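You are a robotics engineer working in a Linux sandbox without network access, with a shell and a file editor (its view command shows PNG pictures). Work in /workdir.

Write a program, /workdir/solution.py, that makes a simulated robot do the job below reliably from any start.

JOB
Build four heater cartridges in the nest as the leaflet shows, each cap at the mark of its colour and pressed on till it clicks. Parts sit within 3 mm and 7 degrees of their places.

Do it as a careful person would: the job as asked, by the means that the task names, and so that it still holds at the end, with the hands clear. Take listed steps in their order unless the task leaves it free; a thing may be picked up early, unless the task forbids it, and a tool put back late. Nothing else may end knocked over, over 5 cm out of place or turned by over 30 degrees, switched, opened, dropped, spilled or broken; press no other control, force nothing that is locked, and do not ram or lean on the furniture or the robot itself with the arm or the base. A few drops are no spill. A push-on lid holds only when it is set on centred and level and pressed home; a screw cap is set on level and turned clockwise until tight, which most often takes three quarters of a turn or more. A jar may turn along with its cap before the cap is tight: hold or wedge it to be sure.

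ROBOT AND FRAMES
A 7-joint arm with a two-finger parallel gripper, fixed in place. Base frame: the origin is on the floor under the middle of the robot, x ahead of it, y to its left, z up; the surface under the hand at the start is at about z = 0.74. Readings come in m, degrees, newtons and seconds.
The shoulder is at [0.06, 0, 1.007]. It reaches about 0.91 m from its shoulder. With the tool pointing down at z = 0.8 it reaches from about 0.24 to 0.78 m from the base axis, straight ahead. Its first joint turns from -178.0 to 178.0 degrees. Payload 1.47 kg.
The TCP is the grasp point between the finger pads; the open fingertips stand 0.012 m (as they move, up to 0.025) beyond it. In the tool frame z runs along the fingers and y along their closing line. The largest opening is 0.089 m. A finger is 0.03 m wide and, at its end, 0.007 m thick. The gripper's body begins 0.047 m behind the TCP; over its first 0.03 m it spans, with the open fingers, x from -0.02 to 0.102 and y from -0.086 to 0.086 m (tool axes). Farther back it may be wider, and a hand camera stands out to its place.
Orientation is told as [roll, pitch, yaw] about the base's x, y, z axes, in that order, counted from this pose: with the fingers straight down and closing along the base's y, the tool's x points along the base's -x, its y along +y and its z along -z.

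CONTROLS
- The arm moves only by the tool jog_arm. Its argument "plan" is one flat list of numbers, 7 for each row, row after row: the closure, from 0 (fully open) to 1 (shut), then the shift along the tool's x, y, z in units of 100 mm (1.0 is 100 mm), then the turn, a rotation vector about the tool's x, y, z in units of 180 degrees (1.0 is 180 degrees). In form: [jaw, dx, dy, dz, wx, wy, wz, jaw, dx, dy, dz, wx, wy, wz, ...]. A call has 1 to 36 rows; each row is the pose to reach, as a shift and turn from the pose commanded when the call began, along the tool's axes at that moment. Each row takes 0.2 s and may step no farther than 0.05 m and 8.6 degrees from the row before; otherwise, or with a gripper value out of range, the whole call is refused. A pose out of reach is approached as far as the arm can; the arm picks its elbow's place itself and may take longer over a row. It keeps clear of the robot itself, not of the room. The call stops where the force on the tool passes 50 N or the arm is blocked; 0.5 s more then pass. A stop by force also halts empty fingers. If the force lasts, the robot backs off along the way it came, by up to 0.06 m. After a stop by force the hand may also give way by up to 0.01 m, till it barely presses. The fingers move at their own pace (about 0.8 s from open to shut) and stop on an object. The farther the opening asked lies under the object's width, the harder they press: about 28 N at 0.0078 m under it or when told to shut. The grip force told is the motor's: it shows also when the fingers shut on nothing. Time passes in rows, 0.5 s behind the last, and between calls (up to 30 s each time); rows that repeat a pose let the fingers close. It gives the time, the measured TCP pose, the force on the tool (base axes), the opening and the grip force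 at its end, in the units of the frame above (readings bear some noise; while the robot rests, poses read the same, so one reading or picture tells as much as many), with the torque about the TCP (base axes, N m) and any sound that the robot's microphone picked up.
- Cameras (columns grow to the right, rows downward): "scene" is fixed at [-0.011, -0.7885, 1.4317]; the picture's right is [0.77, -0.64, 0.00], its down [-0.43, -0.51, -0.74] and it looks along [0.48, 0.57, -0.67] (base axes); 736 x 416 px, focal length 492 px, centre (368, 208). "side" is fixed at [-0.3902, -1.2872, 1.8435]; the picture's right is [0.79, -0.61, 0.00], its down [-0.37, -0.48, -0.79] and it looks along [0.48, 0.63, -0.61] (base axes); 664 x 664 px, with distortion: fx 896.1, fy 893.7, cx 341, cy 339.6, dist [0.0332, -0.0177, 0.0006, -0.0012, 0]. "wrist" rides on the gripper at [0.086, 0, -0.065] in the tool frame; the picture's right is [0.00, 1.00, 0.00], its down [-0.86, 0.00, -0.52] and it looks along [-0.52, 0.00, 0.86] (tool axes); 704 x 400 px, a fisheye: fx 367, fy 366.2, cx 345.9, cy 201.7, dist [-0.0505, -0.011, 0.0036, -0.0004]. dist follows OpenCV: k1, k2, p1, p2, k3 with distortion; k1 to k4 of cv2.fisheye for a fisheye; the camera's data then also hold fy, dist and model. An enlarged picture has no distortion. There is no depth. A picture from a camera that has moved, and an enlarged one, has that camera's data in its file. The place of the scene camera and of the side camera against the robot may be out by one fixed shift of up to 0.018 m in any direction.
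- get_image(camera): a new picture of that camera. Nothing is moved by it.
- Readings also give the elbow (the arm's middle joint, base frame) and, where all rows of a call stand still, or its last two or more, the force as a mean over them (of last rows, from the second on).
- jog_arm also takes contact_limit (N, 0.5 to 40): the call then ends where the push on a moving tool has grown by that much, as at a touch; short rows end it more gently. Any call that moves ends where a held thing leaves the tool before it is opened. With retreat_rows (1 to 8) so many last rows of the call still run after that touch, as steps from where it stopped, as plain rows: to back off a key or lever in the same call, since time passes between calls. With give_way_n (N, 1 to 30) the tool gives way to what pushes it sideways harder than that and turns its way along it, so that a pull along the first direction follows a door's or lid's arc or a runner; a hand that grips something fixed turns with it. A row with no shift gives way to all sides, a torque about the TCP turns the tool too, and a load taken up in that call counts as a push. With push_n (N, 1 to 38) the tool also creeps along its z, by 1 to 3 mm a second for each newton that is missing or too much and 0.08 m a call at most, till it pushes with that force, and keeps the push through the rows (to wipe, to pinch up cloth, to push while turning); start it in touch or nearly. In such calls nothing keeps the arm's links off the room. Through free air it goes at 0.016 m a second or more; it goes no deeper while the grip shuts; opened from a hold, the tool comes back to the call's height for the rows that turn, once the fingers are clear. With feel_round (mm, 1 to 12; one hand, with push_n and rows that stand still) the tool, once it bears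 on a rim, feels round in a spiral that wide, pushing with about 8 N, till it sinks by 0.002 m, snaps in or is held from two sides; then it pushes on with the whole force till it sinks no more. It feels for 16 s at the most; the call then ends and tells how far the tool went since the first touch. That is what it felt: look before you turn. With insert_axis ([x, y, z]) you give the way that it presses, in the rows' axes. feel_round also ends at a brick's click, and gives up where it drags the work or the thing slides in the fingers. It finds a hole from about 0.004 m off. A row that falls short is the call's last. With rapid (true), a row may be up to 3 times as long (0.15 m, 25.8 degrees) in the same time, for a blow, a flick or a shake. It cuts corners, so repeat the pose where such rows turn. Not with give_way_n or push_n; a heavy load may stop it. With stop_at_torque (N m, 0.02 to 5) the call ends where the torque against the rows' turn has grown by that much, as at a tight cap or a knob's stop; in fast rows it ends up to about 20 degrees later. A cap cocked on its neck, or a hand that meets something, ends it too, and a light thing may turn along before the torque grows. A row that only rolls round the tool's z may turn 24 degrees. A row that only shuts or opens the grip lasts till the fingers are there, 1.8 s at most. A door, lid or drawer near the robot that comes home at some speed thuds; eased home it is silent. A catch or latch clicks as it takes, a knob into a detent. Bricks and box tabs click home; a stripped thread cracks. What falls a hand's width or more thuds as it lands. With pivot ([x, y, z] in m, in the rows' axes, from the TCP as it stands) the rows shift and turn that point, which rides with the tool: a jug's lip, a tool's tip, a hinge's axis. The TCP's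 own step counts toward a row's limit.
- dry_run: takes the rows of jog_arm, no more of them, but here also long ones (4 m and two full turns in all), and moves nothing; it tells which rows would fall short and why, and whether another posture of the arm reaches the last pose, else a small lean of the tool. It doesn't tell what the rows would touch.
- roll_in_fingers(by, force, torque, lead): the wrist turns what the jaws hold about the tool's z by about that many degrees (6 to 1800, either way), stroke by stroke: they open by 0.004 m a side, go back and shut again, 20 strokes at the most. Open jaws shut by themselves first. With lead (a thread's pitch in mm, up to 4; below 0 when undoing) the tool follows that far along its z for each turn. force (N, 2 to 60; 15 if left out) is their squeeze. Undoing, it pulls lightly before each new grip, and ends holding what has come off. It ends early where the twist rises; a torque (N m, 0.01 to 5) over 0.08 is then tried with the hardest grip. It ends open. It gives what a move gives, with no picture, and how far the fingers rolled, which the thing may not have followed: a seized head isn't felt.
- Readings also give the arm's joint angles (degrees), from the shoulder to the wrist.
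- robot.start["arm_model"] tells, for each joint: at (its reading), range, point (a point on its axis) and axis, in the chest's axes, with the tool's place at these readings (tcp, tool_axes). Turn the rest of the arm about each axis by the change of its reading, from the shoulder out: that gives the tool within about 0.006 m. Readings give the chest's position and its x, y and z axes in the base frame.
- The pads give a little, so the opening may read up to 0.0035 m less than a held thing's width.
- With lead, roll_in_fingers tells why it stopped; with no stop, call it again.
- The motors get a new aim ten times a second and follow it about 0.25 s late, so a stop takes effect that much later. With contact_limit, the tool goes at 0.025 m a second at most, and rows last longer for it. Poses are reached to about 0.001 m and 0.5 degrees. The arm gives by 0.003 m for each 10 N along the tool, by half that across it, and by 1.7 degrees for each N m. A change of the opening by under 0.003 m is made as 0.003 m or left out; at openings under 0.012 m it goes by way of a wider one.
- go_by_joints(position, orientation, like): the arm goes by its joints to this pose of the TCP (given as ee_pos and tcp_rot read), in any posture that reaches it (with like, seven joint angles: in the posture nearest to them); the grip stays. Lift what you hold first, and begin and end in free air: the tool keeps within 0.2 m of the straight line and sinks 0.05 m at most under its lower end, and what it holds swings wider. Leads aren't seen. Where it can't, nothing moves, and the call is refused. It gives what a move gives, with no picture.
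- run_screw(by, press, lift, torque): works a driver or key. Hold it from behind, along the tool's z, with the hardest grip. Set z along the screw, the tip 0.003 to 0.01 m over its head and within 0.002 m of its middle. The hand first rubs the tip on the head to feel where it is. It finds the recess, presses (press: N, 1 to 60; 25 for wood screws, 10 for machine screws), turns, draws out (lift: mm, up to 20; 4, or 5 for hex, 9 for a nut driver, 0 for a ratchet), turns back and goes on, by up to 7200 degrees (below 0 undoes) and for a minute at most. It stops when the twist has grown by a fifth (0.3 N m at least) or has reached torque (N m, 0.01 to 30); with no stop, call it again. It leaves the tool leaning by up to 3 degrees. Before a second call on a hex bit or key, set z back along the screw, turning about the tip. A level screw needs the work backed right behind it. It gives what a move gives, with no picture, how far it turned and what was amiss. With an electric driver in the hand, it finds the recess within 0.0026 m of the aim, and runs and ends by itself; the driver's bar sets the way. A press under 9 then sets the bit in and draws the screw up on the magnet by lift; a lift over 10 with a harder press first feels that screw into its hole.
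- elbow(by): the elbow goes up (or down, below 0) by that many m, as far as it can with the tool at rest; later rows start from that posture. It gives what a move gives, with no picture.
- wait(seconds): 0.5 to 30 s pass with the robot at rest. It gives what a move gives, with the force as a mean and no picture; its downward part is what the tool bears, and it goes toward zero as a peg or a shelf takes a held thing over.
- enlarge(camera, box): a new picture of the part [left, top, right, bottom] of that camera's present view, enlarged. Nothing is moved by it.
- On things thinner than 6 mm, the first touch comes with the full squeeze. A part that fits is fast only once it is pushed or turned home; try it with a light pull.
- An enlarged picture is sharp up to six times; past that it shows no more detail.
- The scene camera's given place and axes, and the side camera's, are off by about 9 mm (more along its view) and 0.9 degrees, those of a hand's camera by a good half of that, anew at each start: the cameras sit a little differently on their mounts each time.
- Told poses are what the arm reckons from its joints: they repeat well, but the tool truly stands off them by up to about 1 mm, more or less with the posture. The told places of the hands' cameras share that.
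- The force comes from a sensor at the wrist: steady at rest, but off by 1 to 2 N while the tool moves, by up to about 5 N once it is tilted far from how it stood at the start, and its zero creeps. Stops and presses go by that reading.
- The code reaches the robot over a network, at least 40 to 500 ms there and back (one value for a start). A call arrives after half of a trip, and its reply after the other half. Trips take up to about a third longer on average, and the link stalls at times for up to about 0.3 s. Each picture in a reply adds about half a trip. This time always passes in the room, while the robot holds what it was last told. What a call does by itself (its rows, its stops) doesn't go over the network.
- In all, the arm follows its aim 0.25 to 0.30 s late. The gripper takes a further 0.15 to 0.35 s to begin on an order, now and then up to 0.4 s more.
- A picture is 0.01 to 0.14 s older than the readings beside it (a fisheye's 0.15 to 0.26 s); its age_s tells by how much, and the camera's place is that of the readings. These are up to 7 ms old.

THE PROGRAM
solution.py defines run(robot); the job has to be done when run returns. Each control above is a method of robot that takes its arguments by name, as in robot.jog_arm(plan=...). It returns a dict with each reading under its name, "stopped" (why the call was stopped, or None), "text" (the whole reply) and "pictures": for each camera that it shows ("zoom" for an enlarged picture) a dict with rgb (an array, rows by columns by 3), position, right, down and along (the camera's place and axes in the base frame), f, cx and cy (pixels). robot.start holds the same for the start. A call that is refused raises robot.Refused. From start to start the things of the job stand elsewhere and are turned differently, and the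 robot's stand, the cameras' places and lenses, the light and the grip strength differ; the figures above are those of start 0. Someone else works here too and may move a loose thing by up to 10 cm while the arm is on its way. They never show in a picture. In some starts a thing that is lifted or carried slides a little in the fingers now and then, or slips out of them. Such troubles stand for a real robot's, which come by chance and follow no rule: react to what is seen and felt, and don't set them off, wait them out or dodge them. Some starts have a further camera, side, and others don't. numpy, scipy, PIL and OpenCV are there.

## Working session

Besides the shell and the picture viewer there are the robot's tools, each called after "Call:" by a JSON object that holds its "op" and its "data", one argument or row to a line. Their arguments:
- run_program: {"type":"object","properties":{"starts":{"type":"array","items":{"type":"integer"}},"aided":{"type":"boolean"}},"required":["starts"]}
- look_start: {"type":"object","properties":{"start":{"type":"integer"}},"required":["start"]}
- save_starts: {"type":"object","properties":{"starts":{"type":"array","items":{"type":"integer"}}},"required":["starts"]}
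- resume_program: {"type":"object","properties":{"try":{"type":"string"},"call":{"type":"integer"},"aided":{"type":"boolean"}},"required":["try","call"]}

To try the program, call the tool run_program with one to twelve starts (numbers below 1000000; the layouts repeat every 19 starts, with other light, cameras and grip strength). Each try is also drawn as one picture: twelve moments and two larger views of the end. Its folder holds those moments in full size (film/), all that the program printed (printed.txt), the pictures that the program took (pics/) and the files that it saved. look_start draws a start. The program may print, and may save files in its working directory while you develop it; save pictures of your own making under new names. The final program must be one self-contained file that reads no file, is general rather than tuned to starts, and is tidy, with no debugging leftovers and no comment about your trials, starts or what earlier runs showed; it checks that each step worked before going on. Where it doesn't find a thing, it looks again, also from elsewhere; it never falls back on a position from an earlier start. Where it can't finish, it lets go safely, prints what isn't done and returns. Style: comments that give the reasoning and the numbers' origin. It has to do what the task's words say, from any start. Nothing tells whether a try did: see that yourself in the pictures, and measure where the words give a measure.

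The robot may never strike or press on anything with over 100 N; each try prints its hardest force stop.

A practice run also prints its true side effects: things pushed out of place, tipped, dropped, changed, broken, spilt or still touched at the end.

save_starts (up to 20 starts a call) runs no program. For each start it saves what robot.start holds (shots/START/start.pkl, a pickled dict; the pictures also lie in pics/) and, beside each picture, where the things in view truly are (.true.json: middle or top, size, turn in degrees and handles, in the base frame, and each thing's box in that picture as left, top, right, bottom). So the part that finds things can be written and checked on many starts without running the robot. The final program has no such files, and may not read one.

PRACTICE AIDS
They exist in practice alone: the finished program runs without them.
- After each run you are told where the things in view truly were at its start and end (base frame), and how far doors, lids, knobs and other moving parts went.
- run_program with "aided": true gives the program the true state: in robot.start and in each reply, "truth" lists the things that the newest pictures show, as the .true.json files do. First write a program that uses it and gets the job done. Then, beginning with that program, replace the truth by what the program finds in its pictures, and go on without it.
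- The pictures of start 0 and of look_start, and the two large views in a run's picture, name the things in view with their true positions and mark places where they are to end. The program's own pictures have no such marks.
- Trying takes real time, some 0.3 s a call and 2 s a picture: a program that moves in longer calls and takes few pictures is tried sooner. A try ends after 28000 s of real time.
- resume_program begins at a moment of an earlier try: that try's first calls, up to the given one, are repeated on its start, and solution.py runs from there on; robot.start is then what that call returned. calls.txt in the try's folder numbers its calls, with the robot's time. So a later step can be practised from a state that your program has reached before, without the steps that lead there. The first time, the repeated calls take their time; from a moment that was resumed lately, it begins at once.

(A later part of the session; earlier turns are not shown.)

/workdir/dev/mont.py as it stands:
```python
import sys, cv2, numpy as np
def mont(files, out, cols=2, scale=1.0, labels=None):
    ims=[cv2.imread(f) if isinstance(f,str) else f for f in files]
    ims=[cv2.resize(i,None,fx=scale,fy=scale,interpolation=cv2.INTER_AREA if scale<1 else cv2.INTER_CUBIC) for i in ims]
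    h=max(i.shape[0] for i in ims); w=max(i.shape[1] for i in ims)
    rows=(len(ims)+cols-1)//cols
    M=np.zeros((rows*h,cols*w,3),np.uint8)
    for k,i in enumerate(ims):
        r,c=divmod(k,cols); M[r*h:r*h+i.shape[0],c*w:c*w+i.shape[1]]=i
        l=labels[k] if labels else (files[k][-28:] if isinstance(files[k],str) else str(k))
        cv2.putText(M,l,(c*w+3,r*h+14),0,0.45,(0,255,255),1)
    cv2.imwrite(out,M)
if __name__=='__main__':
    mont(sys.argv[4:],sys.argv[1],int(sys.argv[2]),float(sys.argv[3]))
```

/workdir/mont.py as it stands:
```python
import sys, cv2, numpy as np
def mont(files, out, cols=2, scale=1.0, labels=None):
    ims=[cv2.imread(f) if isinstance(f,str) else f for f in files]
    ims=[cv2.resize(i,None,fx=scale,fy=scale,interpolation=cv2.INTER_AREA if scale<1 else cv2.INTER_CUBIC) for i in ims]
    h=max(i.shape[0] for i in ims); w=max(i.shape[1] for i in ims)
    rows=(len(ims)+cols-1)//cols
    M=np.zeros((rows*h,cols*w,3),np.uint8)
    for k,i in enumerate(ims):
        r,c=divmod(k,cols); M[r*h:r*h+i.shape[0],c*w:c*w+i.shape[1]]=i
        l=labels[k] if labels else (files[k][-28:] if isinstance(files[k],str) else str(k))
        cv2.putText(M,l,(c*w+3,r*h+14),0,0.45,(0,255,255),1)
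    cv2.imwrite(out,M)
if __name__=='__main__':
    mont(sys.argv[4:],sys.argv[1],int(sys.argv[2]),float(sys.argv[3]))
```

```bash
cd /workdir && cat dev/base0.py dev/cal0.py dev/t1.py dev/t2.py; cat solution.py | tail -120
```

```text
import numpy as np, cv2, pickle
from scipy.spatial.transform import Rotation as Rot
R0=np.diag([-1.,1.,-1.])
def rpy2R(r): return Rot.from_euler('xyz',r,degrees=True).as_matrix()@R0
def R2rpy(R): return Rot.from_matrix(R@R0.T).as_euler('xyz',degrees=True)
def rot(axis,deg):
    a=np.array(axis,float); return Rot.from_rotvec(a/np.linalg.norm(a)*np.radians(deg)).as_matrix()
def down(yaw,lean=0): return rot([0,0,1],yaw)@rot([0,1,0],-lean)@R0
class Arm:
    def __init__(s,robot):
        s.r=robot; s.jaw=0.; s.take(robot.start); s.cp=s.p.copy(); s.cR=s.R.copy(); s.shots=[]
    def take(s,r):
        s.last=r
        if 'ee_pos' in r:
            s.p=np.array(r['ee_pos']); s.R=rpy2R(r['tcp_rot']); s.f=np.array(r['force']); s.gap=r['finger_gap']
        return r
    def go(s,p,R=None,jaw=None,step=0.04,hold=1,**kw):
        p=np.array(p,float); R=s.cR if R is None else R
        if jaw is not None: s.jaw=jaw
        d=s.cR.T@(p-s.cp); w=Rot.from_matrix(s.cR.T@R).as_rotvec()
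        n=int(max(1,np.ceil(np.linalg.norm(d)/step),np.ceil(np.degrees(np.linalg.norm(w))/8)))
        if n+hold>36:
            s.go(s.cp+(p-s.cp)/2,s.cR@Rot.from_rotvec(w/2).as_matrix(),step=step,hold=0,**kw); return s.go(p,R,step=step,hold=hold,**kw)
        plan=[]
        for k in list(range(1,n+1))+[n]*hold: plan+=[s.jaw,*(d*k/n*10),*(w*k/n/np.pi)]
        r=s.take(s.r.jog_arm(plan=[float(x) for x in plan],**kw))
        s.cp=p; s.cR=R
        if r['stopped']: s.cp=s.p.copy(); s.cR=s.R.copy()
        print('go',r['t'],np.round((s.p-p)*1e3,1),r['stopped'] or '')
        return r
    def pic(s,cam='wrist',box=None,tag=''):
        r=s.r.get_image(camera=cam) if box is None else s.r.enlarge(camera=cam,box=box)
        P=r['pictures'][cam if box is None else 'zoom']
        s.shots.append(dict(P,tag=tag,p=s.p.copy(),R=s.R.copy(),cam=cam,box=box))
        return P
    def save(s): pickle.dump(s.shots,open('shots.pkl','wb'))
def proj(P,X):
    X=np.atleast_2d(X); A=np.array([P['right'],P['down'],P['along']]); c=(X-np.array(P['position']))@A.T
    if P.get('model')=='fisheye':
        r=np.hypot(c[:,0],c[:,1])+1e-12; th=np.arctan2(r,c[:,2]); k=P['dist']
        td=th*(1+k[0]*th**2+k[1]*th**4+k[2]*th**6+k[3]*th**8)
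        return np.c_[P['cx']+P['f']*td*c[:,0]/r,P['cy']+P['fy']*td*c[:,1]/r]
    return np.c_[P['cx']+P['f']*c[:,0]/c[:,2],P['cy']+P['f']*c[:,1]/c[:,2]]
CAMP=np.array([0.087,0,-0.065]); CAMA=np.array([[0,1,0],[-0.8557,0,-0.5176],[-0.5176,0,0.8557]])
def zoom_at(a,X,half,tag=''):
    P=dict(a.r.start['pictures']['wrist']); A=CAMA@a.R.T
    P.update(position=a.p+a.R@CAMP,right=A[0],down=A[1],along=A[2])
    u=proj(P,X)[0]; h=half/np.linalg.norm(np.array(X)-P['position'])*P['f']
    return a.pic(box=[float(u[0]-h),float(u[1]-h),float(u[0]+h),float(u[1]+h)],tag=tag)
def aim(X,R,dist,off=0):
    "tcp position that puts X on the camera's axis (off: degrees below it)"
    d=np.cos(np.radians(off))*CAMA[2]+np.sin(np.radians(off))*CAMA[1]
    return np.array(X)-R@(CAMP+dist*d)
class Kin:
    def __init__(s,start):
        m=start['arm_model']; C=np.array(start['chest axes']).T; c=np.array(start['chest position'])
        s.q0=np.radians(m['at']); s.lim=np.radians(m['range']); s.pt=np.array(m['point'])@C.T+c
        ax=np.array(m['axis'])@C.T; s.ax=ax/np.linalg.norm(ax,axis=1)[:,None]
        s.tcp=C@np.array(m['tcp'])+c; s.R=Rot.from_matrix(C@np.array(m['tool_axes']).T).as_matrix()
    def fk(s,q):
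        R=np.eye(3); t=np.zeros(3); P=[];A=[]
        for i in range(7):
            P.append(R@s.pt[i]+t); A.append(R@s.ax[i])
            Ri=Rot.from_rotvec(s.ax[i]*(q[i]-s.q0[i])).as_matrix()
            t=t+R@(s.pt[i]-Ri@s.pt[i]); R=R@Ri
        return R@s.tcp+t,R@s.R,np.array(P),np.array(A)
    def ik(s,p,R,q=None):
        az=np.arctan2(p[1],p[0]-0.06)
        if q is None:
            x=R[:,0]; rel=(np.arctan2(x[1],x[0])-az+np.pi)%(2*np.pi)-np.pi
            q=np.array([az,0.3,0,1.5,0,1.2,np.clip(-rel,-3,3)])
        for it in range(60):
            pp,RR,P,A=s.fk(q); e=np.r_[p-pp,0.3*Rot.from_matrix(R@RR.T).as_rotvec()]
            J=np.vstack([np.cross(A,pp-P).T,0.3*A.T,[0,0,0.02,0,0,0,0]]); e2=np.r_[e,-0.02*q[2]*(it<45)]
            dq=np.linalg.solve(J.T@J+1e-4*np.eye(7),J.T@e2); q=np.clip(q+dq*min(1,0.4/np.abs(dq).max()),s.lim[:,0]+.02,s.lim[:,1]-.02)
        return q,np.linalg.norm(e)
def joints_to(a,p,R):
    q,e=Kin(a.r.start).ik(np.array(p),R); print('ik',np.degrees(q).round(),e)
    r=a.take(a.r.go_by_joints(position=[float(x) for x in p],orientation=[float(x) for x in R2rpy(R)],like=[float(x) for x in np.degrees(q)]))
    a.cp=np.array(p,float); a.cR=R; print('joints t',r['t'],r['joint angles'],np.round((a.p-p)*1e3,1),r['stopped'])
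exec(open('/workdir/dev/base0.py').read())
from scipy.optimize import least_squares
import sys
np.set_printoptions(suppress=True,linewidth=150)
S=pickle.load(open(sys.argv[1] if len(sys.argv)>1 else 'runs/006_start0/shots.pkl','rb'))
def fix(P,x):
    A=np.array([P['right'],P['down'],P['along']]); Rt=A.T@CAMA; Rt=Rot.from_matrix(Rt).as_matrix()
    A2=CAMA@Rot.from_rotvec(x[3:6]).as_matrix().T@Rt.T
    return dict(P,position=P['position']+Rt@x[:3],right=A2[0],down=A2[1],along=A2[2])
def ortho(P,c,z,half,res,yaw=0):
    n=int(2*half[0]/res); m=int(2*half[1]/res); u,v=np.meshgrid((np.arange(n)+.5)*res-half[0],(np.arange(m)+.5)*res-half[1])
    cy,sy=np.cos(yaw),np.sin(yaw)
    X=np.c_[c[0]+cy*u.ravel()+sy*v.ravel(),c[1]+sy*u.ravel()-cy*v.ravel(),np.full(u.size,z)]
    uv=proj(P,X).astype(np.float32).reshape(m,n,2)-0.5
    return cv2.remap(P['rgb'],uv[...,0],uv[...,1],cv2.INTER_LINEAR),X.reshape(m,n,3)
cal=[s for s in S if s['tag']=='cal']
HUE=dict(red=0,yellow=23,green=65,blue=112)
x=np.zeros(6); zt=0.77
for it in range(3):
    obs=[]
    for i,P0 in enumerate(cal):
        P=fix(P0,x); im,X=ortho(P,[0.475,-0.17],zt,(0.05,0.13),0.0003); hsv=cv2.cvtColor(im,cv2.COLOR_RGB2HSV).astype(int)
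        for k,(n,h) in enumerate(HUE.items()):
            m=((np.abs((hsv[...,0]-h+90)%180-90)<14)&(hsv[...,1]>110)&(hsv[...,2]>40)).astype(np.uint8)
            N,L,st,ce=cv2.connectedComponentsWithStats(m)
            for j in range(1,N):
                if 400e-6<st[j,4]*0.0003**2<750e-6 and st[j,0]>0 and st[j,1]>0:
                    M=(L==j).astype(np.uint8); inner=cv2.erode(M,np.ones((11,11))); D=cv2.dilate(M,np.ones((9,9)))
                    f=im.astype(float); ch=f-f.mean(2,keepdims=True); c0=np.median(ch[inner>0],0); c1=np.median(ch[(cv2.dilate(M,np.ones((15,15)))-D)>0],0)
                    w=np.clip(((ch-c1)@(c0-c1)/np.sum((c0-c1)**2)-0.5)*2+0.5,0,1)*D
                    c=(X*w[...,None]).sum((0,1))/w.sum(); obs.append((i,k,proj(P,c)[0],c,w.sum()*0.3**2))
    def res(v): return np.concatenate([proj(fix(cal[i],v[:6]),v[6+3*k:9+3*k])[0]-uv for i,k,uv,_,_ in obs])
    v0=np.r_[x,np.concatenate([np.mean([o[3] for o in obs if o[1]==k],0) for k in range(4)])]
    r=least_squares(res,v0,loss='soft_l1',x_scale=1e-3); x=r.x[:6]; M=r.x[6:].reshape(4,3); zt=M[:,2].mean()
    print(len(obs),(x[:3]*1e3).round(2),np.degrees(x[3:]).round(2),np.sqrt(np.mean(r.fun**2)).round(3))
print(M.round(4),np.linalg.norm(np.diff(M,axis=0),axis=1), np.mean([o[4] for o in obs]))
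for i in range(len(cal)): print(i,[((o[3]-M[o[1]])[:2]*1e3).round(2).tolist() for o in obs if o[0]==i])
print('bias',[ ((s['position']-s['p']-s['R']@[0.0863,0,-0.0649])*1e3).round(1).tolist() for s in S[::2]])
pickle.dump((x,M),open('/tmp/cal.pkl','wb'))
d=M[3]-M[0]; im,_=ortho(fix(cal[1],x),M.mean(0)+[0.015,0,0],zt,(0.15,0.06),0.00025,np.arctan2(d[1],d[0])); cv2.imwrite('/tmp/a.png',im[...,::-1])
import pickle,json,glob,time
exec(''.join(open(f'/workdir/dev/{n}.py').read() for n in ('p1_parts','p2_arm','p3_view')))
from mont import mont
np.set_printoptions(suppress=True,linewidth=150,precision=4,legacy='1.25')
x,M=pickle.load(open('/tmp/cal.pkl','rb'))
def ld(f,gap):
    P=json.load(open(f[:-4]+'.json')); P['rgb']=cv2.imread(f)[...,::-1].copy(); return View(P,x,gap)
def draw(shape,v,pose):
    im=v.rgb[...,::-1].copy(); e=np.linalg.norm(v.edge_maps['thin'],axis=2)
    im=np.maximum(im,(e*200).astype(np.uint8)[...,None]*np.array([1,1,0],np.uint8))
    o=Outline(shape,v,pose.p,pose.axis,1e-3); uv=v.project(pose.p+o.local@o.frames(pose.p[None],pose.axis[None])[0])
    for u in uv: cv2.circle(im,(int(u[0]*16),int(u[1]*16)),30,(0,0,255),-1,cv2.LINE_AA,4)
    return im
if __name__=='__main__':
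    out=[];lab=[]
    Z=lambda r:sorted(glob.glob(f'/workdir/runs/{r}_start0/pics/*zoom.png'))
    z7,z8,z9=Z('007'),Z('008'),Z('009'); z8=z8[-16:]; z9=z9[-10:]
    def go(shape,f,gap,p=None,hand=None,axis=UP):
        v=ld(f,gap); t=time.time()
        if hand is not None:
            p=v.tool_p+v.tool_R@hand; axis=v.tool_R@axis if shape is UNIT else UP
        c=search(shape,v,[Pose(np.array(p),axis)],[X,Y],0.006)
        tips=[] if hand is None else [np.cross(axis,v.tool_R[:,1])]
        if shape is UNIT: tips=[unit_vector(np.cross(axis,X)),unit_vector(np.cross(axis,np.cross(axis,X)))]
        b=max([refine(shape,[v],q,[X,Y,UP],tips) for q in c],key=lambda q:q.fit)
        print(shape.name,f[-12:],round(b.fit,2),b.p if hand is None else (b.p-v.tool_p)@v.tool_R*1e3,b.axis if hand is None else b.axis@v.tool_R,round(time.time()-t,2)); out.append(draw(shape,v,b)); lab.append(f'{b.fit:.2f}')
    go(SHELL,z7[0],.043,[.455,.061,.806]); go(SHELL,z7[1],.029,hand=[0,0,.007]); go(SHELL,z7[2],.029,hand=[0,0,.007]); go(SHELL,z7[3],.039,[.492,-.152,.808])
    go(WICK,z7[4],.038,[.377,.071,.788]); u=np.array([0.3328-.4146,-0.2967+.3130,.7593-.7411]); u=unit_vector(u)
    go(UNIT,z7[8],.04,np.array([.4146,-.313,.7411])+.0573*u,axis=u); go(UNIT,z7[9],.025,hand=[-.003,0,.0155],axis=np.array([.911,0,-.412])); go(UNIT,z8[1],.025,hand=[-.003,0,.0155],axis=np.array([.911,0,-.412]))
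    go(CONTACT,z8[7],.026,[.357,-.436,.756]); go(CONTACT,z8[9],.0129,hand=[0,0,.0175]); go(CAP,z9[0],.046,[.418,-.437,.76]); go(CAP,z9[2],.0334,hand=[0,0,.012])
    mont(out,'/tmp/a.png',4,0.55,lab)
exec(open('/workdir/dev/t1.py').read().split("if __name__")[0])
import dataclasses
S=pickle.load(open('runs/006_start0/shots.pkl','rb')); Z6=[View(s,x,.089) for s in S if s['box']]
Z=lambda r:sorted(glob.glob(f'/workdir/runs/{r}_start0/pics/*zoom.png'))
z7,z8,z9=Z('007'),Z('008')[-16:],Z('009')[-10:]
u=unit_vector(np.array([0.3328-.4146,-0.2967+.3130,.7593-.7411])); D=np.array([.4146,-.313,.7411])+.0573*u
def H(f,gap,h,ax=None):
    v=ld(f,gap); return (v,Pose(v.tool_p+v.tool_R@np.array(h),UP if ax is None else v.tool_R@np.array(ax)))
UNIT=dataclasses.replace(UNIT,rings=UNIT.rings+((61.7,3.3),(82.3,0.9),(53,11.7),(58,0.9)))
A=[.911,0,-.412]
sets={SHELL:[(Z6[9],Pose(np.array([.4544,.0609,.8055]),UP)),(Z6[10],Pose(np.array([.4544,.0609,.8055]),UP)),(ld(z7[0],.043),Pose(np.array([.4538,.0611,.8055]),UP)),H(z7[1],.029,[-.0021,0,.0074]),H(z7[2],.029,[-.0021,0,.0074])],
WICK:[(v,Pose(np.array([.3762,.0709,.7875]),UP)) for v in (Z6[7],Z6[8],ld(z7[4],.038))],
CONTACT:[(v,Pose(np.array([.3573,-.4361,.7562]),UP)) for v in (Z6[5],Z6[6],ld(z8[7],.026))]+[H(z8[9],.0129,[-.0005,0,.0184]),H(z8[8],.0129,[-.0005,0,.0184])],
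CAP:[(v,Pose(np.array([.4176,-.4369,.7607]),UP)) for v in (ld(z8[-1],.024),ld(z8[-2],.024),ld(z9[0],.046))]+[H(z9[1],.0334,[0,0,.011]),H(z9[2],.0334,[0,0,.011])],
UNIT:[(v,Pose(D,u)) for v in (Z6[2],Z6[3],Z6[4],ld(z7[8],.04))]+[H(z7[9],.025,[-.0037,0,.0163],A),H(z8[1],.025,[-.0037,0,.0163],A),(ld(z8[5],.033),Pose(np.array([.4912,-.1518,.807]),UP)),(ld(z8[6],.033),Pose(np.array([.4912,-.1518,.807]),UP))]}
for sh,data in sets.items():
    for it in range(3):
        ps=[]
        for v,q in data:
            tips=[] if sh.name!='unit' else [unit_vector(np.cross(q.axis,X)),unit_vector(np.cross(q.axis,np.cross(q.axis,X)))]
            ps.append(refine(sh,[v],q,[X,Y,UP],tips,reach=1e-3))
        rings=list(sh.rings); sc=[]
        for k,(s0,r0) in enumerate(sh.rings):
            def f(ds,dr):
                tot=0
                for (v,_),q in zip(data,ps):
                    s2=dataclasses.replace(sh,rings=((s0+ds,r0+dr),)); o=Outline(s2,v,q.p,q.axis,8e-4); n=max(12,int(2*np.pi*(r0+dr)/0.8))
                    w=o.local; m=(np.abs(w[:,2]/MM+sh.mark-s0-ds)<1e-6)&(np.abs(np.hypot(w[:,0],w[:,1])/MM-r0-dr)<1e-6)
                    if m.sum(): o.local=w[m]; o.normals=o.normals[m]; o.share=1; tot+=o.match(q.p[None],q.axis[None],1.2e-4)[0]*m.sum()/n
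                return tot/len(data)
            best=max(((f(ds,dr)-0.02*np.hypot(ds,dr),ds,dr) for ds in np.arange(-.6,.61,.2) for dr in np.arange(-.3,.31,.1)))
            rings[k]=(round(s0+best[1],2),round(r0+best[2],2)); sc.append(round(float(best[0]),2))
        sh=dataclasses.replace(sh,rings=tuple(rings))
    print(sh.name,[tuple(map(float,r)) for r in sh.rings],sc); print('   ',[(round(q.fit,2),round(q.p[2]*1e3,1),round(angle_between(q.axis,d[1].axis),1)) for q,d in zip(ps,data)])
import numpy as np, cv2, pickle
from scipy.spatial.transform import Rotation as Rot
R0=np.diag([-1.,1.,-1.])
def rpy2R(r): return Rot.from_euler('xyz',r,degrees=True).as_matrix()@R0
def R2rpy(R): return Rot.from_matrix(R@R0.T).as_euler('xyz',degrees=True)
def rot(axis,deg):
    a=np.array(axis,float); return Rot.from_rotvec(a/np.linalg.norm(a)*np.radians(deg)).as_matrix()
def down(yaw,lean=0): return rot([0,0,1],yaw)@rot([0,1,0],-lean)@R0
class Arm:
    def __init__(s,robot):
        s.r=robot; s.jaw=0.; s.take(robot.start); s.cp=s.p.copy(); s.cR=s.R.copy(); s.shots=[]
    def take(s,r):
        s.last=r
        if 'ee_pos' in r:
            s.p=np.array(r['ee_pos']); s.R=rpy2R(r['tcp_rot']); s.f=np.array(r['force']); s.gap=r['finger_gap']
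        return r
    def go(s,p,R=None,jaw=None,step=0.04,hold=1,**kw):
        p=np.array(p,float); R=s.cR if R is None else R
        if jaw is not None: s.jaw=jaw
        d=s.cR.T@(p-s.cp); w=Rot.from_matrix(s.cR.T@R).as_rotvec()
        n=int(max(1,np.ceil(np.linalg.norm(d)/step),np.ceil(np.degrees(np.linalg.norm(w))/8)))
        if n+hold>36:
            s.go(s.cp+(p-s.cp)/2,s.cR@Rot.from_rotvec(w/2).as_matrix(),step=step,hold=0,**kw); return s.go(p,R,step=step,hold=hold,**kw)
        plan=[]
        for k in list(range(1,n+1))+[n]*hold: plan+=[s.jaw,*(d*k/n*10),*(w*k/n/np.pi)]
        r=s.take(s.r.jog_arm(plan=[float(x) for x in plan],**kw))
        s.cp=p; s.cR=R
        if r['stopped']: s.cp=s.p.copy(); s.cR=s.R.copy()
        print('go',r['t'],np.round((s.p-p)*1e3,1),r['stopped'] or '')
        return r
    def pic(s,cam='wrist',box=None,tag=''):
        r=s.r.get_image(camera=cam) if box is None else s.r.enlarge(camera=cam,box=box)
        P=r['pictures'][cam if box is None else 'zoom']
        s.shots.append(dict(P,tag=tag,p=s.p.copy(),R=s.R.copy(),cam=cam,box=box))
        return P
    def save(s): pickle.dump(s.shots,open('shots.pkl','wb'))
def proj(P,X):
    X=np.atleast_2d(X); A=np.array([P['right'],P['down'],P['along']]); c=(X-np.array(P['position']))@A.T
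    if P.get('model')=='fisheye':
        r=np.hypot(c[:,0],c[:,1])+1e-12; th=np.arctan2(r,c[:,2]); k=P['dist']
        td=th*(1+k[0]*th**2+k[1]*th**4+k[2]*th**6+k[3]*th**8)
        return np.c_[P['cx']+P['f']*td*c[:,0]/r,P['cy']+P['fy']*td*c[:,1]/r]
    return np.c_[P['cx']+P['f']*c[:,0]/c[:,2],P['cy']+P['f']*c[:,1]/c[:,2]]
CAMP=np.array([0.087,0,-0.065]); CAMA=np.array([[0,1,0],[-0.8557,0,-0.5176],[-0.5176,0,0.8557]])
def zoom_at(a,X,half,tag=''):
    P=dict(a.r.start['pictures']['wrist']); A=CAMA@a.R.T
    P.update(position=a.p+a.R@CAMP,right=A[0],down=A[1],along=A[2])
    u=proj(P,X)[0]; h=half/np.linalg.norm(np.array(X)-P['position'])*P['f']
    return a.pic(box=[float(u[0]-h),float(u[1]-h),float(u[0]+h),float(u[1]+h)],tag=tag)
def aim(X,R,dist,off=0):
    "tcp position that puts X on the camera's axis (off: degrees below it)"
    d=np.cos(np.radians(off))*CAMA[2]+np.sin(np.radians(off))*CAMA[1]
    return np.array(X)-R@(CAMP+dist*d)
class Kin:
    def __init__(s,start):
        m=start['arm_model']; C=np.array(start['chest axes']).T; c=np.array(start['chest position'])
        s.q0=np.radians(m['at']); s.lim=np.radians(m['range']); s.pt=np.array(m['point'])@C.T+c
        ax=np.array(m['axis'])@C.T; s.ax=ax/np.linalg.norm(ax,axis=1)[:,None]
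        s.tcp=C@np.array(m['tcp'])+c; s.R=Rot.from_matrix(C@np.array(m['tool_axes']).T).as_matrix()
    def fk(s,q):
        R=np.eye(3); t=np.zeros(3); P=[];A=[]
        for i in range(7):
            P.append(R@s.pt[i]+t); A.append(R@s.ax[i])
            Ri=Rot.from_rotvec(s.ax[i]*(q[i]-s.q0[i])).as_matrix()
            t=t+R@(s.pt[i]-Ri@s.pt[i]); R=R@Ri
        return R@s.tcp+t,R@s.R,np.array(P),np.array(A)
    def ik(s,p,R,q=None):
        az=np.arctan2(p[1],p[0]-0.06)
        if q is None:
            x=R[:,0]; rel=(np.arctan2(x[1],x[0])-az+np.pi)%(2*np.pi)-np.pi
            q=np.array([az,0.3,0,1.5,0,1.2,np.clip(-rel,-3,3)])
        for it in range(60):
            pp,RR,P,A=s.fk(q); e=np.r_[p-pp,0.3*Rot.from_matrix(R@RR.T).as_rotvec()]
            J=np.vstack([np.cross(A,pp-P).T,0.3*A.T,[0,0,0.02,0,0,0,0]]); e2=np.r_[e,-0.02*q[2]*(it<45)]
            dq=np.linalg.solve(J.T@J+1e-4*np.eye(7),J.T@e2); q=np.clip(q+dq*min(1,0.4/np.abs(dq).max()),s.lim[:,0]+.02,s.lim[:,1]-.02)
        return q,np.linalg.norm(e)
def joints_to(a,p,R):
    q,e=Kin(a.r.start).ik(np.array(p),R); print('ik',np.degrees(q).round(),e)
    r=a.take(a.r.go_by_joints(position=[float(x) for x in p],orientation=[float(x) for x in R2rpy(R)],like=[float(x) for x in np.degrees(q)]))
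    a.cp=np.array(p,float); a.cR=R; print('joints t',r['t'],r['joint angles'],np.round((a.p-p)*1e3,1),r['stopped'])
def vert(a,z,**k): return a.go([a.cp[0],a.cp[1],z],**k)
def J(mm): return 1-mm/89.
def show(r): print('   ',r['ee_pos'],r['force'],r['moment'],r['finger_gap'],r['grasp_force'],[l for l in r['text'].split('\n') if l.split(':')[0] not in ('t','ee_pos','tcp_rot','force','moment','finger_gap','grasp_force','joint angles','elbow','chest position','chest axes') and 'joints allow' not in l])
def hand(a,tag,z=0.02,h=0.03): zoom_at(a,a.p+a.R@[0,0,z],h,tag)
def zoom_at(a,X,half,tag=''):
    P=dict(a.r.start['pictures']['wrist']); A=CAMA@Rot.from_rotvec(np.radians([0.7,-0.63,-0.08])).as_matrix().T@a.R.T
    P.update(position=a.p+a.R@(CAMP+[-0.007,-0.003,0.0097]),right=A[0],down=A[1],along=A[2])
    u=proj(P,X)[0]; h=half/np.linalg.norm(np.array(X)-P['position'])*P['f']; u[1]=np.clip(u[1],h,400-h)
    return a.pic(box=[float(u[0]-h),float(u[1]-h),float(u[0]+h),float(u[1]+h)],tag=tag)

def run(robot):
    st=pickle.load(open('/workdir/shots/0/start.pkl','rb')); print(robot.start.keys())
    r=robot.wait(seconds=0.5); robot.start=dict(st,**{k:r[k] for k in ('ee_pos','tcp_rot','force','finger_gap')})
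    a=Arm(robot); a.jaw=J(24); R=down(180)
    try: go(a,R)
    finally: a.save()

def go(a,R):
    B=np.array([0.4921+0.0009,-0.1518+0.0004]); C=[0.4191,-0.4366]
    a.go([*C,0.88],down(180),jaw=J(46)); vert(a,0.80); zoom_at(a,[*C,0.755],0.025,'cap'); vert(a,0.772); show(a.go(a.cp,jaw=J(32),hold=2));show(a.go(a.cp,jaw=1,hold=2)); vert(a,0.885); hand(a,'cap',0.02,0.025)
    a.go([*B,0.875],R); hand(a,'cap',0.03,0.03)
    show(vert(a,0.82,contact_limit=4)); hand(a,'cap',0.02,0.025); a.pic('scene',[330,150,390,200])
    for k in range(12):
        r=vert(a,a.cp[2]-0.0015); show(r)
        if r['force'][2]>36: break
    hand(a,'cap',0.02,0.025); a.pic('scene',[330,150,390,200])
    show(vert(a,a.p[2])); show(a.go(a.cp,jaw=J(44),hold=2)); vert(a,0.86); zoom_at(a,[*B,0.82],0.025,'done')
    a.go(a.cp,jaw=J(17),hold=2); show(vert(a,0.82,contact_limit=4))
    show(a.go(a.cp,push_n=38,hold=10)); a.pic('scene',[330,150,390,200])
    vert(a,0.88); zoom_at(a,[*B,0.82],0.025,'done')
```

View /workdir/start0/pics/000_scene.png

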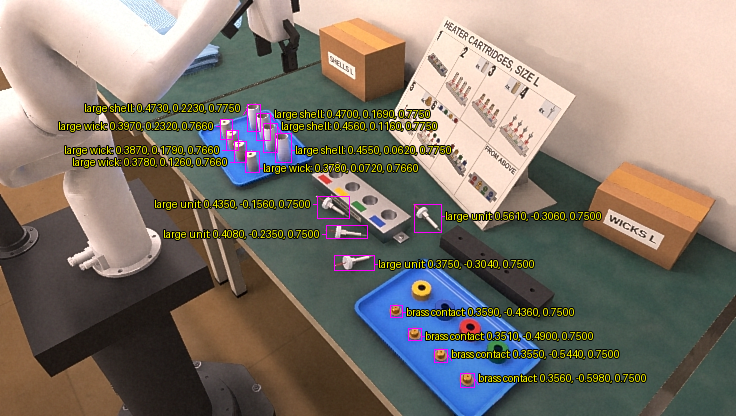

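```bash
cd /workdir && ls shots/0 shots/0/pics && python3 - <<'E'
import json,glob,pickle,collections
t=json.load(open('shots/0/pics/000_side.true.json'))
print(type(t), t.keys() if isinstance(t,dict) else '')
L=t if isinstance(t,list) else t['things']
for o in L: print(o)
c=collections.Counter()
for f in glob.glob('shots/*/pics/*.true.json'):
    t=json.load(open(f)); L=t if isinstance(t,list) else t['things']
    for o in L: c[(o['name'],tuple(o.get('size',[])))]+=1
for k,v in c.most_common(40): print(k,v)
s=pickle.load(open('shots/0/start.pkl','rb')); print(s.keys()); print(s['arm_model']); print(s['text'])
E
cat dev/e4.py; cat runs/008_start0/printed.txt | head -60
```

```text
shots/0:
pics
start.pkl

shots/0/pics:
000_scene.json
000_scene.png
000_scene.true.json
000_side.json
000_side.png
000_side.true.json
000_wrist.json
000_wrist.png
000_wrist.true.json
<class 'dict'> dict_keys(['time_s', 'things'])
{'name': 'large shell', 'centre': [0.473, 0.223, 0.775], 'size': [0.029, 0.029, 0.062], 'yaw': -97.0, 'tilt': 0, 'foot_top_z': [0.744, 0.806], 'box': [240, 231, 254, 261]}
{'name': 'large wick', 'centre': [0.397, 0.232, 0.766], 'size': [0.024, 0.024, 0.044], 'yaw': -97.0, 'tilt': 0, 'foot_top_z': [0.744, 0.788], 'box': [210, 248, 222, 270]}
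{'name': 'large unit', 'centre': [0.435, -0.156, 0.75], 'size': [0.025, 0.025, 0.085], 'yaw': -172.0, 'tilt': 78, 'foot_top_z': [0.724, 0.775], 'box': [318, 334, 352, 357]}
{'name': 'brass contact', 'centre': [0.359, -0.436, 0.75], 'size': [0.02, 0.02, 0.012], 'yaw': -90.0, 'tilt': 0, 'foot_top_z': [0.744, 0.756], 'box': [388, 436, 401, 448]}
{'name': 'large shell', 'centre': [0.47, 0.169, 0.775], 'size': [0.029, 0.029, 0.062], 'yaw': -97.0, 'tilt': 0, 'foot_top_z': [0.744, 0.806], 'box': [251, 242, 266, 272]}
{'name': 'large wick', 'centre': [0.387, 0.179, 0.766], 'size': [0.024, 0.024, 0.044], 'yaw': -97.0, 'tilt': 0, 'foot_top_z': [0.744, 0.788], 'box': [218, 260, 230, 283]}
{'name': 'large unit', 'centre': [0.375, -0.304, 0.75], 'size': [0.025, 0.025, 0.085], 'yaw': -101.0, 'tilt': 78, 'foot_top_z': [0.729, 0.771], 'box': [334, 392, 376, 405]}
{'name': 'brass contact', 'centre': [0.351, -0.49, 0.75], 'size': [0.02, 0.02, 0.012], 'yaw': -90.0, 'tilt': 0, 'foot_top_z': [0.744, 0.756], 'box': [405, 457, 417, 468]}
{'name': 'large shell', 'centre': [0.456, 0.116, 0.775], 'size': [0.029, 0.029, 0.062], 'yaw': -97.0, 'tilt': 0, 'foot_top_z': [0.744, 0.806], 'box': [259, 254, 274, 285]}
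{'name': 'large wick', 'centre': [0.378, 0.126, 0.766], 'size': [0.024, 0.024, 0.044], 'yaw': -97.0, 'tilt': 0, 'foot_top_z': [0.744, 0.788], 'box': [228, 272, 241, 295]}
{'name': 'large unit', 'centre': [0.408, -0.235, 0.75], 'size': [0.025, 0.025, 0.085], 'yaw': 43.0, 'tilt': 78, 'foot_top_z': [0.724, 0.775], 'box': [326, 363, 370, 376]}
{'name': 'brass contact', 'centre': [0.355, -0.544, 0.75], 'size': [0.02, 0.02, 0.012], 'yaw': -90.0, 'tilt': 0, 'foot_top_z': [0.744, 0.756], 'box': [428, 474, 441, 486]}
{'name': 'large shell', 'centre': [0.455, 0.062, 0.775], 'size': [0.029, 0.029, 0.062], 'yaw': -97.0, 'tilt': 0, 'foot_top_z': [0.744, 0.806], 'box': [273, 265, 288, 296]}
{'name': 'large wick', 'centre': [0.378, 0.072, 0.766], 'size': [0.024, 0.024, 0.044], 'yaw': -97.0, 'tilt': 0, 'foot_top_z': [0.744, 0.788], 'box': [241, 283, 254, 307]}
{'name': 'large unit', 'centre': [0.561, -0.306, 0.75], 'size': [0.025, 0.025, 0.085], 'yaw': 179.0, 'tilt': 78, 'foot_top_z': [0.729, 0.771], 'box': [420, 344, 448, 374]}
{'name': 'brass contact', 'centre': [0.356, -0.598, 0.75], 'size': [0.02, 0.02, 0.012], 'yaw': -90.0, 'tilt': 0, 'foot_top_z': [0.744, 0.756], 'box': [450, 494, 463, 506]}
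('large shell', (0.029, 0.029, 0.062)) 456
('large wick', (0.024, 0.024, 0.044)) 456
('large unit', (0.025, 0.025, 0.085)) 456
('brass contact', (0.02, 0.02, 0.012)) 456
dict_keys(['stopped', 'text', 't', 'ee_pos', 'tcp_rot', 'force', 'moment', 'finger_gap', 'grasp_force', 'joint angles', 'elbow', 'chest position', 'chest axes', 'pictures', 'arm_model'])
{'at': [89.46, -45.36, -63.68, 122.78, -39.94, 83.45, -139.83], 'range': [[-175.0, 175.0], [-116.0, 118.0], [-175.0, 175.0], [-3.0, 181.0], [-175.0, 175.0], [-95.0, 178.0], [-175.0, 175.0]], 'point': [[0.06, 0.0, 0.0], [0.06, 0.0, 0.0], [0.058, -0.2085, 0.2059], [0.1052, -0.1926, 0.2224], [0.4027, -0.007, 0.242], [0.4027, -0.007, 0.242], [0.4607, 0.0419, 0.1449]], 'axis': [[0.0, 0.0, 1.0], [-1.0, 0.0095, 0.0], [-0.0067, -0.7116, 0.7026], [-0.4375, 0.6339, 0.6378], [0.7596, 0.6401, -0.1151], [-0.6444, 0.7647, 0.0001], [-0.0009, -0.0006, -1.0]], 'slides': [False, False, False, False, False, False, False], 'tcp': [0.4606, 0.0418, -0.0049], 'tool_axes': [[-1.0, 0.001, 0.0009], [0.001, 1.0, -0.0006], [-0.0009, -0.0006, -1.0]]}
t: 0.0
ee_pos: [0.4605, 0.0416, 1.0021]
tcp_rot: [0.0, 0.0, -0.1]
force: [0.0, 0.0, 0.0]
moment: [0.0, 0.0, 0.0]
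finger_gap: 0.0889
grasp_force: 0.0
joint angles: [89.5, -45.4, -63.7, 122.8, -39.9, 83.4, -139.8]
elbow: [0.1051, -0.1931, 1.2291]
chest position: [-0.0002, -0.0002, 1.007]
chest axes: [[1.0, -0.0002, 0.0], [0.0002, 1.0, 0.0], [0.0, 0.0, 1.0]]
def vert(a,z,**k): return a.go([a.cp[0],a.cp[1],z],**k)
def J(mm): return 1-mm/89.
def show(r): print('   ',r['ee_pos'],r['force'],r['moment'],r['finger_gap'],r['grasp_force'],[l for l in r['text'].split('\n') if l.split(':')[0] not in ('t','ee_pos','tcp_rot','force','moment','finger_gap','grasp_force','joint angles','elbow','chest position','chest axes') and 'joints allow' not in l])
def hand(a,tag,z=0.02,h=0.03): zoom_at(a,a.p+a.R@[0,0,z],h,tag)
def zoom_at(a,X,half,tag=''):
    P=dict(a.r.start['pictures']['wrist']); A=CAMA@Rot.from_rotvec(np.radians([0.7,-0.63,-0.08])).as_matrix().T@a.R.T
    P.update(position=a.p+a.R@(CAMP+[-0.007,-0.003,0.0097]),right=A[0],down=A[1],along=A[2])
    u=proj(P,X)[0]; h=half/np.linalg.norm(np.array(X)-P['position'])*P['f']; u[1]=np.clip(u[1],h,400-h)
    return a.pic(box=[float(u[0]-h),float(u[1]-h),float(u[0]+h),float(u[1]+h)],tag=tag)

def run(robot):
    st=pickle.load(open('/workdir/shots/0/start.pkl','rb')); print(robot.start.keys())
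    r=robot.wait(seconds=0.5); robot.start=dict(st,**{k:r[k] for k in ('ee_pos','tcp_rot','force','finger_gap')})
    a=Arm(robot); a.jaw=1; R=down(180)
    try: go(a,R)
    finally: a.save()
def go(a,R):
    B=np.array([0.4921+0.0009,-0.1518+0.0004]); off=np.array([-0.003,0,0.0155]); beta=65.7
    Ri=down(225,-beta)
    p=np.array([*B,0.885])-Ri@off
    a.go([0.44,-0.2,0.93],down(100)); a.go([0.44,-0.2,0.93],down(225)); r=a.go(p+[-0.05,-0.03,0.02],Ri); print(r['joint angles']); hand(a,'unit',0.016,0.03); a.pic('scene'); a.pic('side')
    a.go(p); hand(a,'unit',0.016,0.03)
    show(vert(a,p[2]-0.07,contact_limit=4)); hand(a,'unit',0.016,0.03); a.pic('scene',[300,130,420,230])
    show(a.go(a.cp,jaw=J(33),hold=2)); hand(a,'unit',0.016,0.03); a.go(a.cp+[-0.02,-0.02,0.04]); a.go([B[0],B[1],0.89],R); zoom_at(a,[*B,0.82],0.025,'unit')
    a.go([B[0],B[1],0.89],down(100)); zoom_at(a,[*B,0.82],0.025,'unit')
    C=[0.3582,-0.4357]
    a.go([*C,0.88],down(140)); vert(a,0.80,jaw=J(26)); zoom_at(a,[*C,0.752],0.02,'contact'); vert(a,0.7735); show(a.go(a.cp,jaw=1,hold=2)); vert(a,0.885); hand(a,'contact',0.024,0.018)
    a.go([*B,0.885],R); hand(a,'contact',0.035,0.025); vert(a,0.868); hand(a,'contact',0.035,0.025)
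    show(vert(a,0.835,contact_limit=3)); hand(a,'contact',0.03,0.025); a.pic('scene',[330,150,390,200])
    show(a.go(a.cp,jaw=J(24),hold=2)); vert(a,0.89); zoom_at(a,[*B,0.82],0.025,'done')
    R=down(160,-15); a.go(aim([0.43,-0.44,0.75],R,0.2,-12),R); zoom_at(a,[0.435,-0.44,0.76],0.035,'cap')
    R=down(160,15); a.go(aim([0.43,-0.44,0.75],R,0.2,0),R); zoom_at(a,[0.435,-0.44,0.76],0.035,'cap')
dict_keys(['stopped', 'text', 't', 'ee_pos', 'tcp_rot', 'force', 'moment', 'finger_gap', 'grasp_force', 'joint angles', 'elbow', 'chest position', 'chest axes', '2.45 times; it has an f, cx and cy of its own', 'pictures', 'arm_model'])
go 76.4 [ 0.1  0.3 -0.1] 
go 80.5 [ 0.5  0.6 -0.5] 
go 83.5 [ 0.7 -0.1 -0.4] 
[-29.9, 7.9, -27.1, 134.7, 68.2, 80.8, -142.9]
go 86.0 [ 0.1  0.8 -0.7] 
go 89.9 [ 0.2 -0.4  7.9] stopped in row 2: the force on the tool changed by as much as was asked; the commanded pose now lies on the row's line, as far along as the tool got
    [0.4841, -0.1609, 0.832] [-0.9, 0.1, 1.0] [0.03, -0.07, -0.07] 0.0247 28.3 ["stopped in row 2: the force on the tool changed by as much as was asked; the commanded pose now lies on the row's line, as far along as the tool got"]
go 92.4 [-1.  1.  0.] 
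    [0.4831, -0.1599, 0.832] [-0.7, -0.1, 0.0] [0.01, -0.05, -0.06] 0.0331 0.0 ['mean force: [-0.71, -0.09, 0.09]']
go 94.1 [-0.8  0.8  0. ] 
go 97.0 [-0.4  1.1  0.1] 
go 100.3 [-0.5  0.8  0.1] 
go 103.4 [-0.4  0.5  0.3] 
go 104.7 [0.  0.9 0.2] 
go 106.2 [-0.2  0.7  0.3] 
go 108.1 [-0.4  0.7  0.1] 
    [0.3578, -0.435, 0.7736] [-0.3, 0.0, 0.0] [-0.01, -0.03, 0.0] 0.0129 27.9 ['mean force: [-0.37, 0.09, -0.01]']
go 109.7 [0.4 0.9 1.2] 
go 112.6 [-0.8  0.8 -0.7] 
go 114.1 [-0.5  0.9 -0.1] 
go 116.7 [-0.3  0.8  5.2] stopped in row 2: the force on the tool changed by as much as was asked; the commanded pose now lies on the row's line, as far along as the tool got
    [0.4927, -0.1506, 0.8402] [-0.2, 0.2, -0.4] [-0.03, -0.04, 0.0] 0.0129 28.1 ["stopped in row 2: the force on the tool changed by as much as was asked; the commanded pose now lies on the row's line, as far along as the tool got"]
go 119.1 [ 0.2 -0.1  0.4] 
    [0.4929, -0.1507, 0.8406] [-0.3, 0.0, -0.1] [0.0, -0.04, 0.0] 0.0239 0.1 ['mean force: [-0.3, 0.08, -0.16]']
go 120.5 [-0.3  0.1  0.2] 
go 123.4 [-0.3 -0.1 -0.6] 
go 125.5 [ 0.3  0.4 -0.1] 
```

```bash
cd /workdir && ls runs/008_start0 runs/008_start0/film; cat runs/008_start0/calls.txt | tail -30; python3 - <<'E'
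import pickle
for i in range(38):
    s=pickle.load(open(f'/workdir/shots/{i}/start.pkl','rb')); print(i,s['ee_pos'],s['tcp_rot'],s['joint angles'],s['chest position'],list(s['pictures']))
E
```

```text
runs/008_start0:
calls.txt
film
film.png
pics
printed.txt
shots.pkl
solution.py

runs/008_start0/film:
00_0s.png
01_12s.png
02_24s.png
03_37s.png
04_49s.png
05_63s.png
06_69s.png
07_83s.png
08_90s.png
09_103s.png
10_117s.png
11_126s.png
56 90.1 s enlarge
57 90.5 s enlarge
58 92.4 s jog_arm
59 92.6 s enlarge
60 94.1 s jog_arm
61 97.0 s jog_arm
62 97.2 s enlarge
63 100.3 s jog_arm
64 100.5 s enlarge
65 103.4 s jog_arm
66 104.7 s jog_arm
67 104.9 s enlarge
68 106.2 s jog_arm
69 108.1 s jog_arm
70 109.7 s jog_arm
71 109.9 s enlarge
72 112.6 s jog_arm
73 112.9 s enlarge
74 114.1 s jog_arm
75 114.3 s enlarge
76 116.7 s jog_arm
77 116.9 s enlarge
78 117.2 s enlarge
79 119.1 s jog_arm
80 120.5 s jog_arm
81 120.7 s enlarge
82 123.4 s jog_arm
83 123.6 s enlarge
84 125.5 s jog_arm
85 125.7 s enlarge
0 [0.4605, 0.0416, 1.0021] [0.0, 0.0, -0.1] [89.5, -45.4, -63.7, 122.8, -39.9, 83.4, -139.8] [-0.0002, -0.0002, 1.007] ['scene', 'wrist', 'side']
1 [0.1517, 0.4917, 1.0705] [0.0, 0.0, 0.0] [78.8, 4.2, 0.7, 95.0, -0.1, 80.8, -100.5] [-0.0001, 0.0001, 1.0071] ['scene', 'wrist', 'side']
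2 [0.4546, 0.2812, 0.9862] [0.1, -0.1, 0.0] [25.7, 2.1, 10.0, 111.3, -0.4, 66.5, -144.2] [-0.0001, -0.0, 1.007] ['scene', 'wrist', 'side']
3 [0.449, 0.0046, 1.0158] [0.0, -0.1, 0.0] [81.7, -46.8, -59.7, 123.5, -39.2, 85.9, -144.5] [-0.0001, 0.0001, 1.007] ['scene', 'wrist', 'side']
4 [0.4042, 0.1525, 1.0598] [-0.1, 0.0, 0.0] [76.6, -28.6, -41.5, 120.9, -18.7, 81.8, -138.5] [-0.0001, -0.0001, 1.007] ['scene', 'wrist', 'side']
5 [0.4904, -0.2096, 0.989] [0.1, 0.1, -0.1] [-23.4, 1.1, -2.6, 112.0, 0.2, 67.0, 154.0] [0.0, 0.0002, 1.0072] ['scene', 'wrist', 'side']
6 [0.39, 0.03, 1.0854] [0.0, 0.0, 0.1] [74.6, -47.8, -43.7, 121.9, -30.9, 95.7, -141.6] [0.0001, -0.0001, 1.007] ['scene', 'wrist', 'side']
7 [0.4492, -0.179, 1.023] [0.0, 0.0, -0.1] [-49.6, -10.4, 23.0, 118.0, 4.3, 71.7, 151.7] [-0.0, 0.0001, 1.0071] ['scene', 'wrist', 'side']
8 [0.5195, -0.0387, 1.0458] [0.0, 0.0, 0.0] [90.5, -35.2, -74.6, 105.9, -33.9, 85.6, -157.9] [-0.0002, -0.0, 1.0069] ['scene', 'wrist', 'side']
9 [0.3914, 0.0098, 1.0915] [0.0, 0.1, 0.0] [55.9, -38.7, -36.9, 121.8, -22.0, 90.8, -154.7] [0.0001, -0.0002, 1.007] ['scene', 'wrist', 'side']
10 [0.3794, 0.2647, 1.0727] [0.0, 0.0, 0.1] [43.1, -12.5, -3.1, 112.7, -0.7, 79.7, -139.8] [0.0001, -0.0, 1.0069] ['scene', 'wrist', 'side']
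11 [0.4556, 0.0815, 1.0883] [0.0, 0.0, -0.1] [91.6, -36.9, -57.4, 110.1, -30.4, 91.6, -140.6] [0.0002, 0.0, 1.007] ['scene', 'wrist', 'side']
12 [0.4288, 0.0971, 1.0524] [0.1, 0.0, -0.1] [88.2, -40.1, -53.7, 120.0, -31.3, 87.0, -136.1] [-0.0001, -0.0002, 1.007] ['scene', 'wrist', 'side']
13 [0.4204, 0.2768, 1.0872] [0.0, -0.1, 0.0] [37.3, -4.7, 0.2, 102.4, 0.0, 82.2, -142.5] [0.0001, 0.0001, 1.0071] ['scene', 'wrist', 'side']
14 [0.0968, 0.4288, 0.9988] [0.0, 0.0, 0.0] [84.9, -8.6, 0.2, 121.0, 0.1, 67.6, -95.0] [-0.0002, 0.0001, 1.0071] ['scene', 'wrist', 'side']
15 [0.4581, 0.0071, 1.0463] [0.0, 0.0, -0.1] [82.3, -42.8, -58.9, 117.7, -35.6, 88.2, -146.9] [-0.0, 0.0001, 1.0068] ['scene', 'wrist', 'side']
16 [0.0486, 0.4459, 0.9938] [0.0, 0.0, 0.0] [91.1, -5.5, 0.3, 118.6, 0.0, 66.9, -88.6] [0.0001, -0.0001, 1.0071] ['scene', 'wrist', 'side']
17 [0.4817, 0.055, 1.0644] [0.1, 0.0, 0.1] [90.1, -33.8, -63.4, 110.5, -29.9, 86.7, -146.9] [0.0, 0.0001, 1.007] ['scene', 'wrist', 'side']
18 [0.4566, 0.1639, 1.0305] [0.0, 0.0, 0.1] [98.7, -26.7, -63.8, 115.6, -24.3, 78.1, -137.2] [0.0002, -0.0001, 1.0072] ['scene', 'wrist', 'side']
19 [0.3528, -0.3513, 1.0243] [0.0, 0.0, 0.0] [-50.4, -4.0, 0.2, 112.0, 0.0, 72.0, 129.8] [0.0, -0.0002, 1.007] ['scene', 'wrist', 'side']
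20 [0.3469, 0.1419, 1.0461] [0.0, 0.0, 0.1] [64.1, -36.5, -28.2, 132.0, -16.5, 81.5, -136.7] [-0.0001, 0.0001, 1.007] ['scene', 'wrist', 'side']
21 [0.4188, 0.2197, 1.036] [-0.2, 0.1, -0.1] [52.0, -11.8, -18.5, 117.4, -4.0, 74.1, -145.0] [-0.0001, -0.0002, 1.007] ['scene', 'wrist', 'side']
22 [0.4411, -0.254, 1.0723] [0.0, 0.0, 0.2] [-36.3, -4.1, 2.6, 104.2, 0.2, 79.9, 146.0] [0.0001, 0.0001, 1.0071] ['scene', 'wrist', 'side']
23 [0.1613, 0.3927, 1.0254] [0.0, 0.0, 0.0] [75.3, -14.0, 0.2, 122.0, 0.0, 72.1, -104.5] [0.0, -0.0, 1.0072] ['scene', 'wrist', 'side']
24 [0.4032, 0.2275, 1.0899] [-0.1, 0.0, 0.1] [44.1, -13.0, -9.2, 110.3, -2.1, 82.6, -144.6] [0.0001, 0.0001, 1.0068] ['scene', 'wrist', 'side']
25 [0.3952, 0.0496, 1.0546] [0.0, 0.0, 0.0] [81.1, -50.6, -47.7, 125.7, -34.9, 93.0, -135.8] [-0.0001, 0.0001, 1.007] ['scene', 'wrist', 'side']
26 [0.4559, 0.0848, 1.0177] [-0.1, -0.2, 0.0] [93.8, -42.2, -62.2, 120.9, -36.9, 83.6, -136.0] [0.0001, -0.0001, 1.0071] ['scene', 'wrist', 'side']
27 [0.5039, -0.0297, 1.063] [-0.1, 0.0, -0.1] [87.4, -36.1, -69.1, 106.5, -33.5, 88.4, -156.2] [-0.0, 0.0001, 1.007] ['scene', 'wrist', 'side']
28 [0.4443, 0.0727, 1.0603] [0.0, 0.0, 0.1] [86.7, -39.1, -55.5, 117.1, -31.3, 87.9, -140.6] [-0.0002, -0.0, 1.0069] ['scene', 'wrist', 'side']
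29 [0.4692, 0.2548, 1.0149] [0.0, 0.0, 0.0] [28.4, 0.9, 3.5, 108.0, -0.1, 71.1, -148.0] [0.0001, -0.0002, 1.007] ['scene', 'wrist', 'side']
30 [0.378, 0.2919, 0.9885] [0.0, 0.0, 0.0] [44.0, -8.0, -1.3, 122.1, -0.2, 65.8, -137.3] [-0.0001, -0.0001, 1.0071] ['scene', 'wrist', 'side']
31 [0.402, 0.1831, 1.0892] [-0.1, -0.1, 0.1] [73.5, -22.8, -36.3, 114.3, -13.4, 84.5, -139.3] [-0.0001, 0.0, 1.0069] ['scene', 'wrist', 'side']
32 [0.4509, -0.2606, 1.0426] [0.0, 0.0, 0.0] [-33.2, -1.9, -0.5, 106.7, 0.0, 75.2, 146.3] [-0.0, -0.0, 1.0069] ['scene', 'wrist', 'side']
33 [0.3029, 0.3733, 1.0451] [0.0, -0.1, 0.2] [56.4, -6.7, 0.6, 111.4, 0.0, 75.2, -123.3] [-0.0001, -0.0, 1.007] ['scene', 'wrist', 'side']
34 [0.4629, 0.0101, 1.0058] [0.0, 0.0, 0.1] [87.0, 61.7, -117.5, 120.4, 51.8, 96.4, 137.3] [0.0001, -0.0, 1.007] ['scene', 'wrist', 'side']
35 [0.3658, 0.1373, 1.0827] [0.0, 0.0, 0.0] [75.3, -37.1, -35.9, 123.2, -20.7, 88.3, -134.1] [-0.0, -0.0002, 1.007] ['scene', 'wrist', 'side']
36 [0.0531, 0.4262, 1.09] [0.0, 0.0, 0.1] [90.6, -10.1, 0.2, 107.6, 0.0, 82.5, -89.2] [0.0001, -0.0, 1.0068] ['scene', 'wrist', 'side']
37 [0.3831, 0.3344, 1.0755] [0.1, 0.0, 0.0] [44.4, -2.8, 1.5, 102.3, 0.1, 80.4, -134.1] [0.0001, 0.0, 1.007] ['scene', 'wrist', 'side']
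```

```bash
cd /workdir && rm -f /tmp/a.png /tmp/b.png && python3 - <<'E'
import json,glob,numpy as np,cv2
from mont import mont
out=[]
for i in range(19):
    P=json.load(open(f'shots/{i}/pics/000_side.json')); im=cv2.imread(f'shots/{i}/pics/000_side.png')
    best=None
    for cam in ('scene','side'):
        P=json.load(open(f'shots/{i}/pics/000_{cam}.json')); im=cv2.imread(f'shots/{i}/pics/000_{cam}.png')
        if cam=='side': break
    T=json.load(open(f'shots/{i}/pics/000_side.true.json'))['things']
    c=np.mean([o['centre'] for o in T if 'unit' not in o['name']],0)
    res=0.0024; n=420; m=330
    u,v=np.meshgrid(np.arange(n),np.arange(m))
    d=np.array([c[0]-0.06,c[1],0]); d/=np.linalg.norm(d); e=np.array([d[1],-d[0],0])
    X=c+((u-n/2)*res)[...,None]*e+((m/2-v)*res+0.07)[...,None]*d; X[...,2]=0.75
    A=np.array([P['right'],P['down'],P['along']]); q=(X-P['position'])@A.T
    o=cv2.remap(im,(P['cx']+P['f']*q[...,0]/q[...,2]).astype('f'),(P['cy']+P['f']*q[...,1]/q[...,2]).astype('f'),cv2.INTER_LINEAR)
    px=lambda p:(int((np.array(p)-c)@e/res+n/2),int(m/2-((np.array(p)-c)@d-0.07)/res))
    for r in (0.3,0.5,0.725,0.8): cv2.circle(o,px([0.06,0,0]),int(r/res),(0,255,255),1)
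    for t in T:
        if 'unit' in t['name']: cv2.circle(o,px(t['centre']),20,(0,0,255),1)
    out.append(o)
mont(out[:10],'/tmp/a.png',4,1,[str(i) for i in range(10)])
mont(out[10:],'/tmp/b.png',4,1,[str(i) for i in range(10,19)])
E
```

```text
(no output)
```

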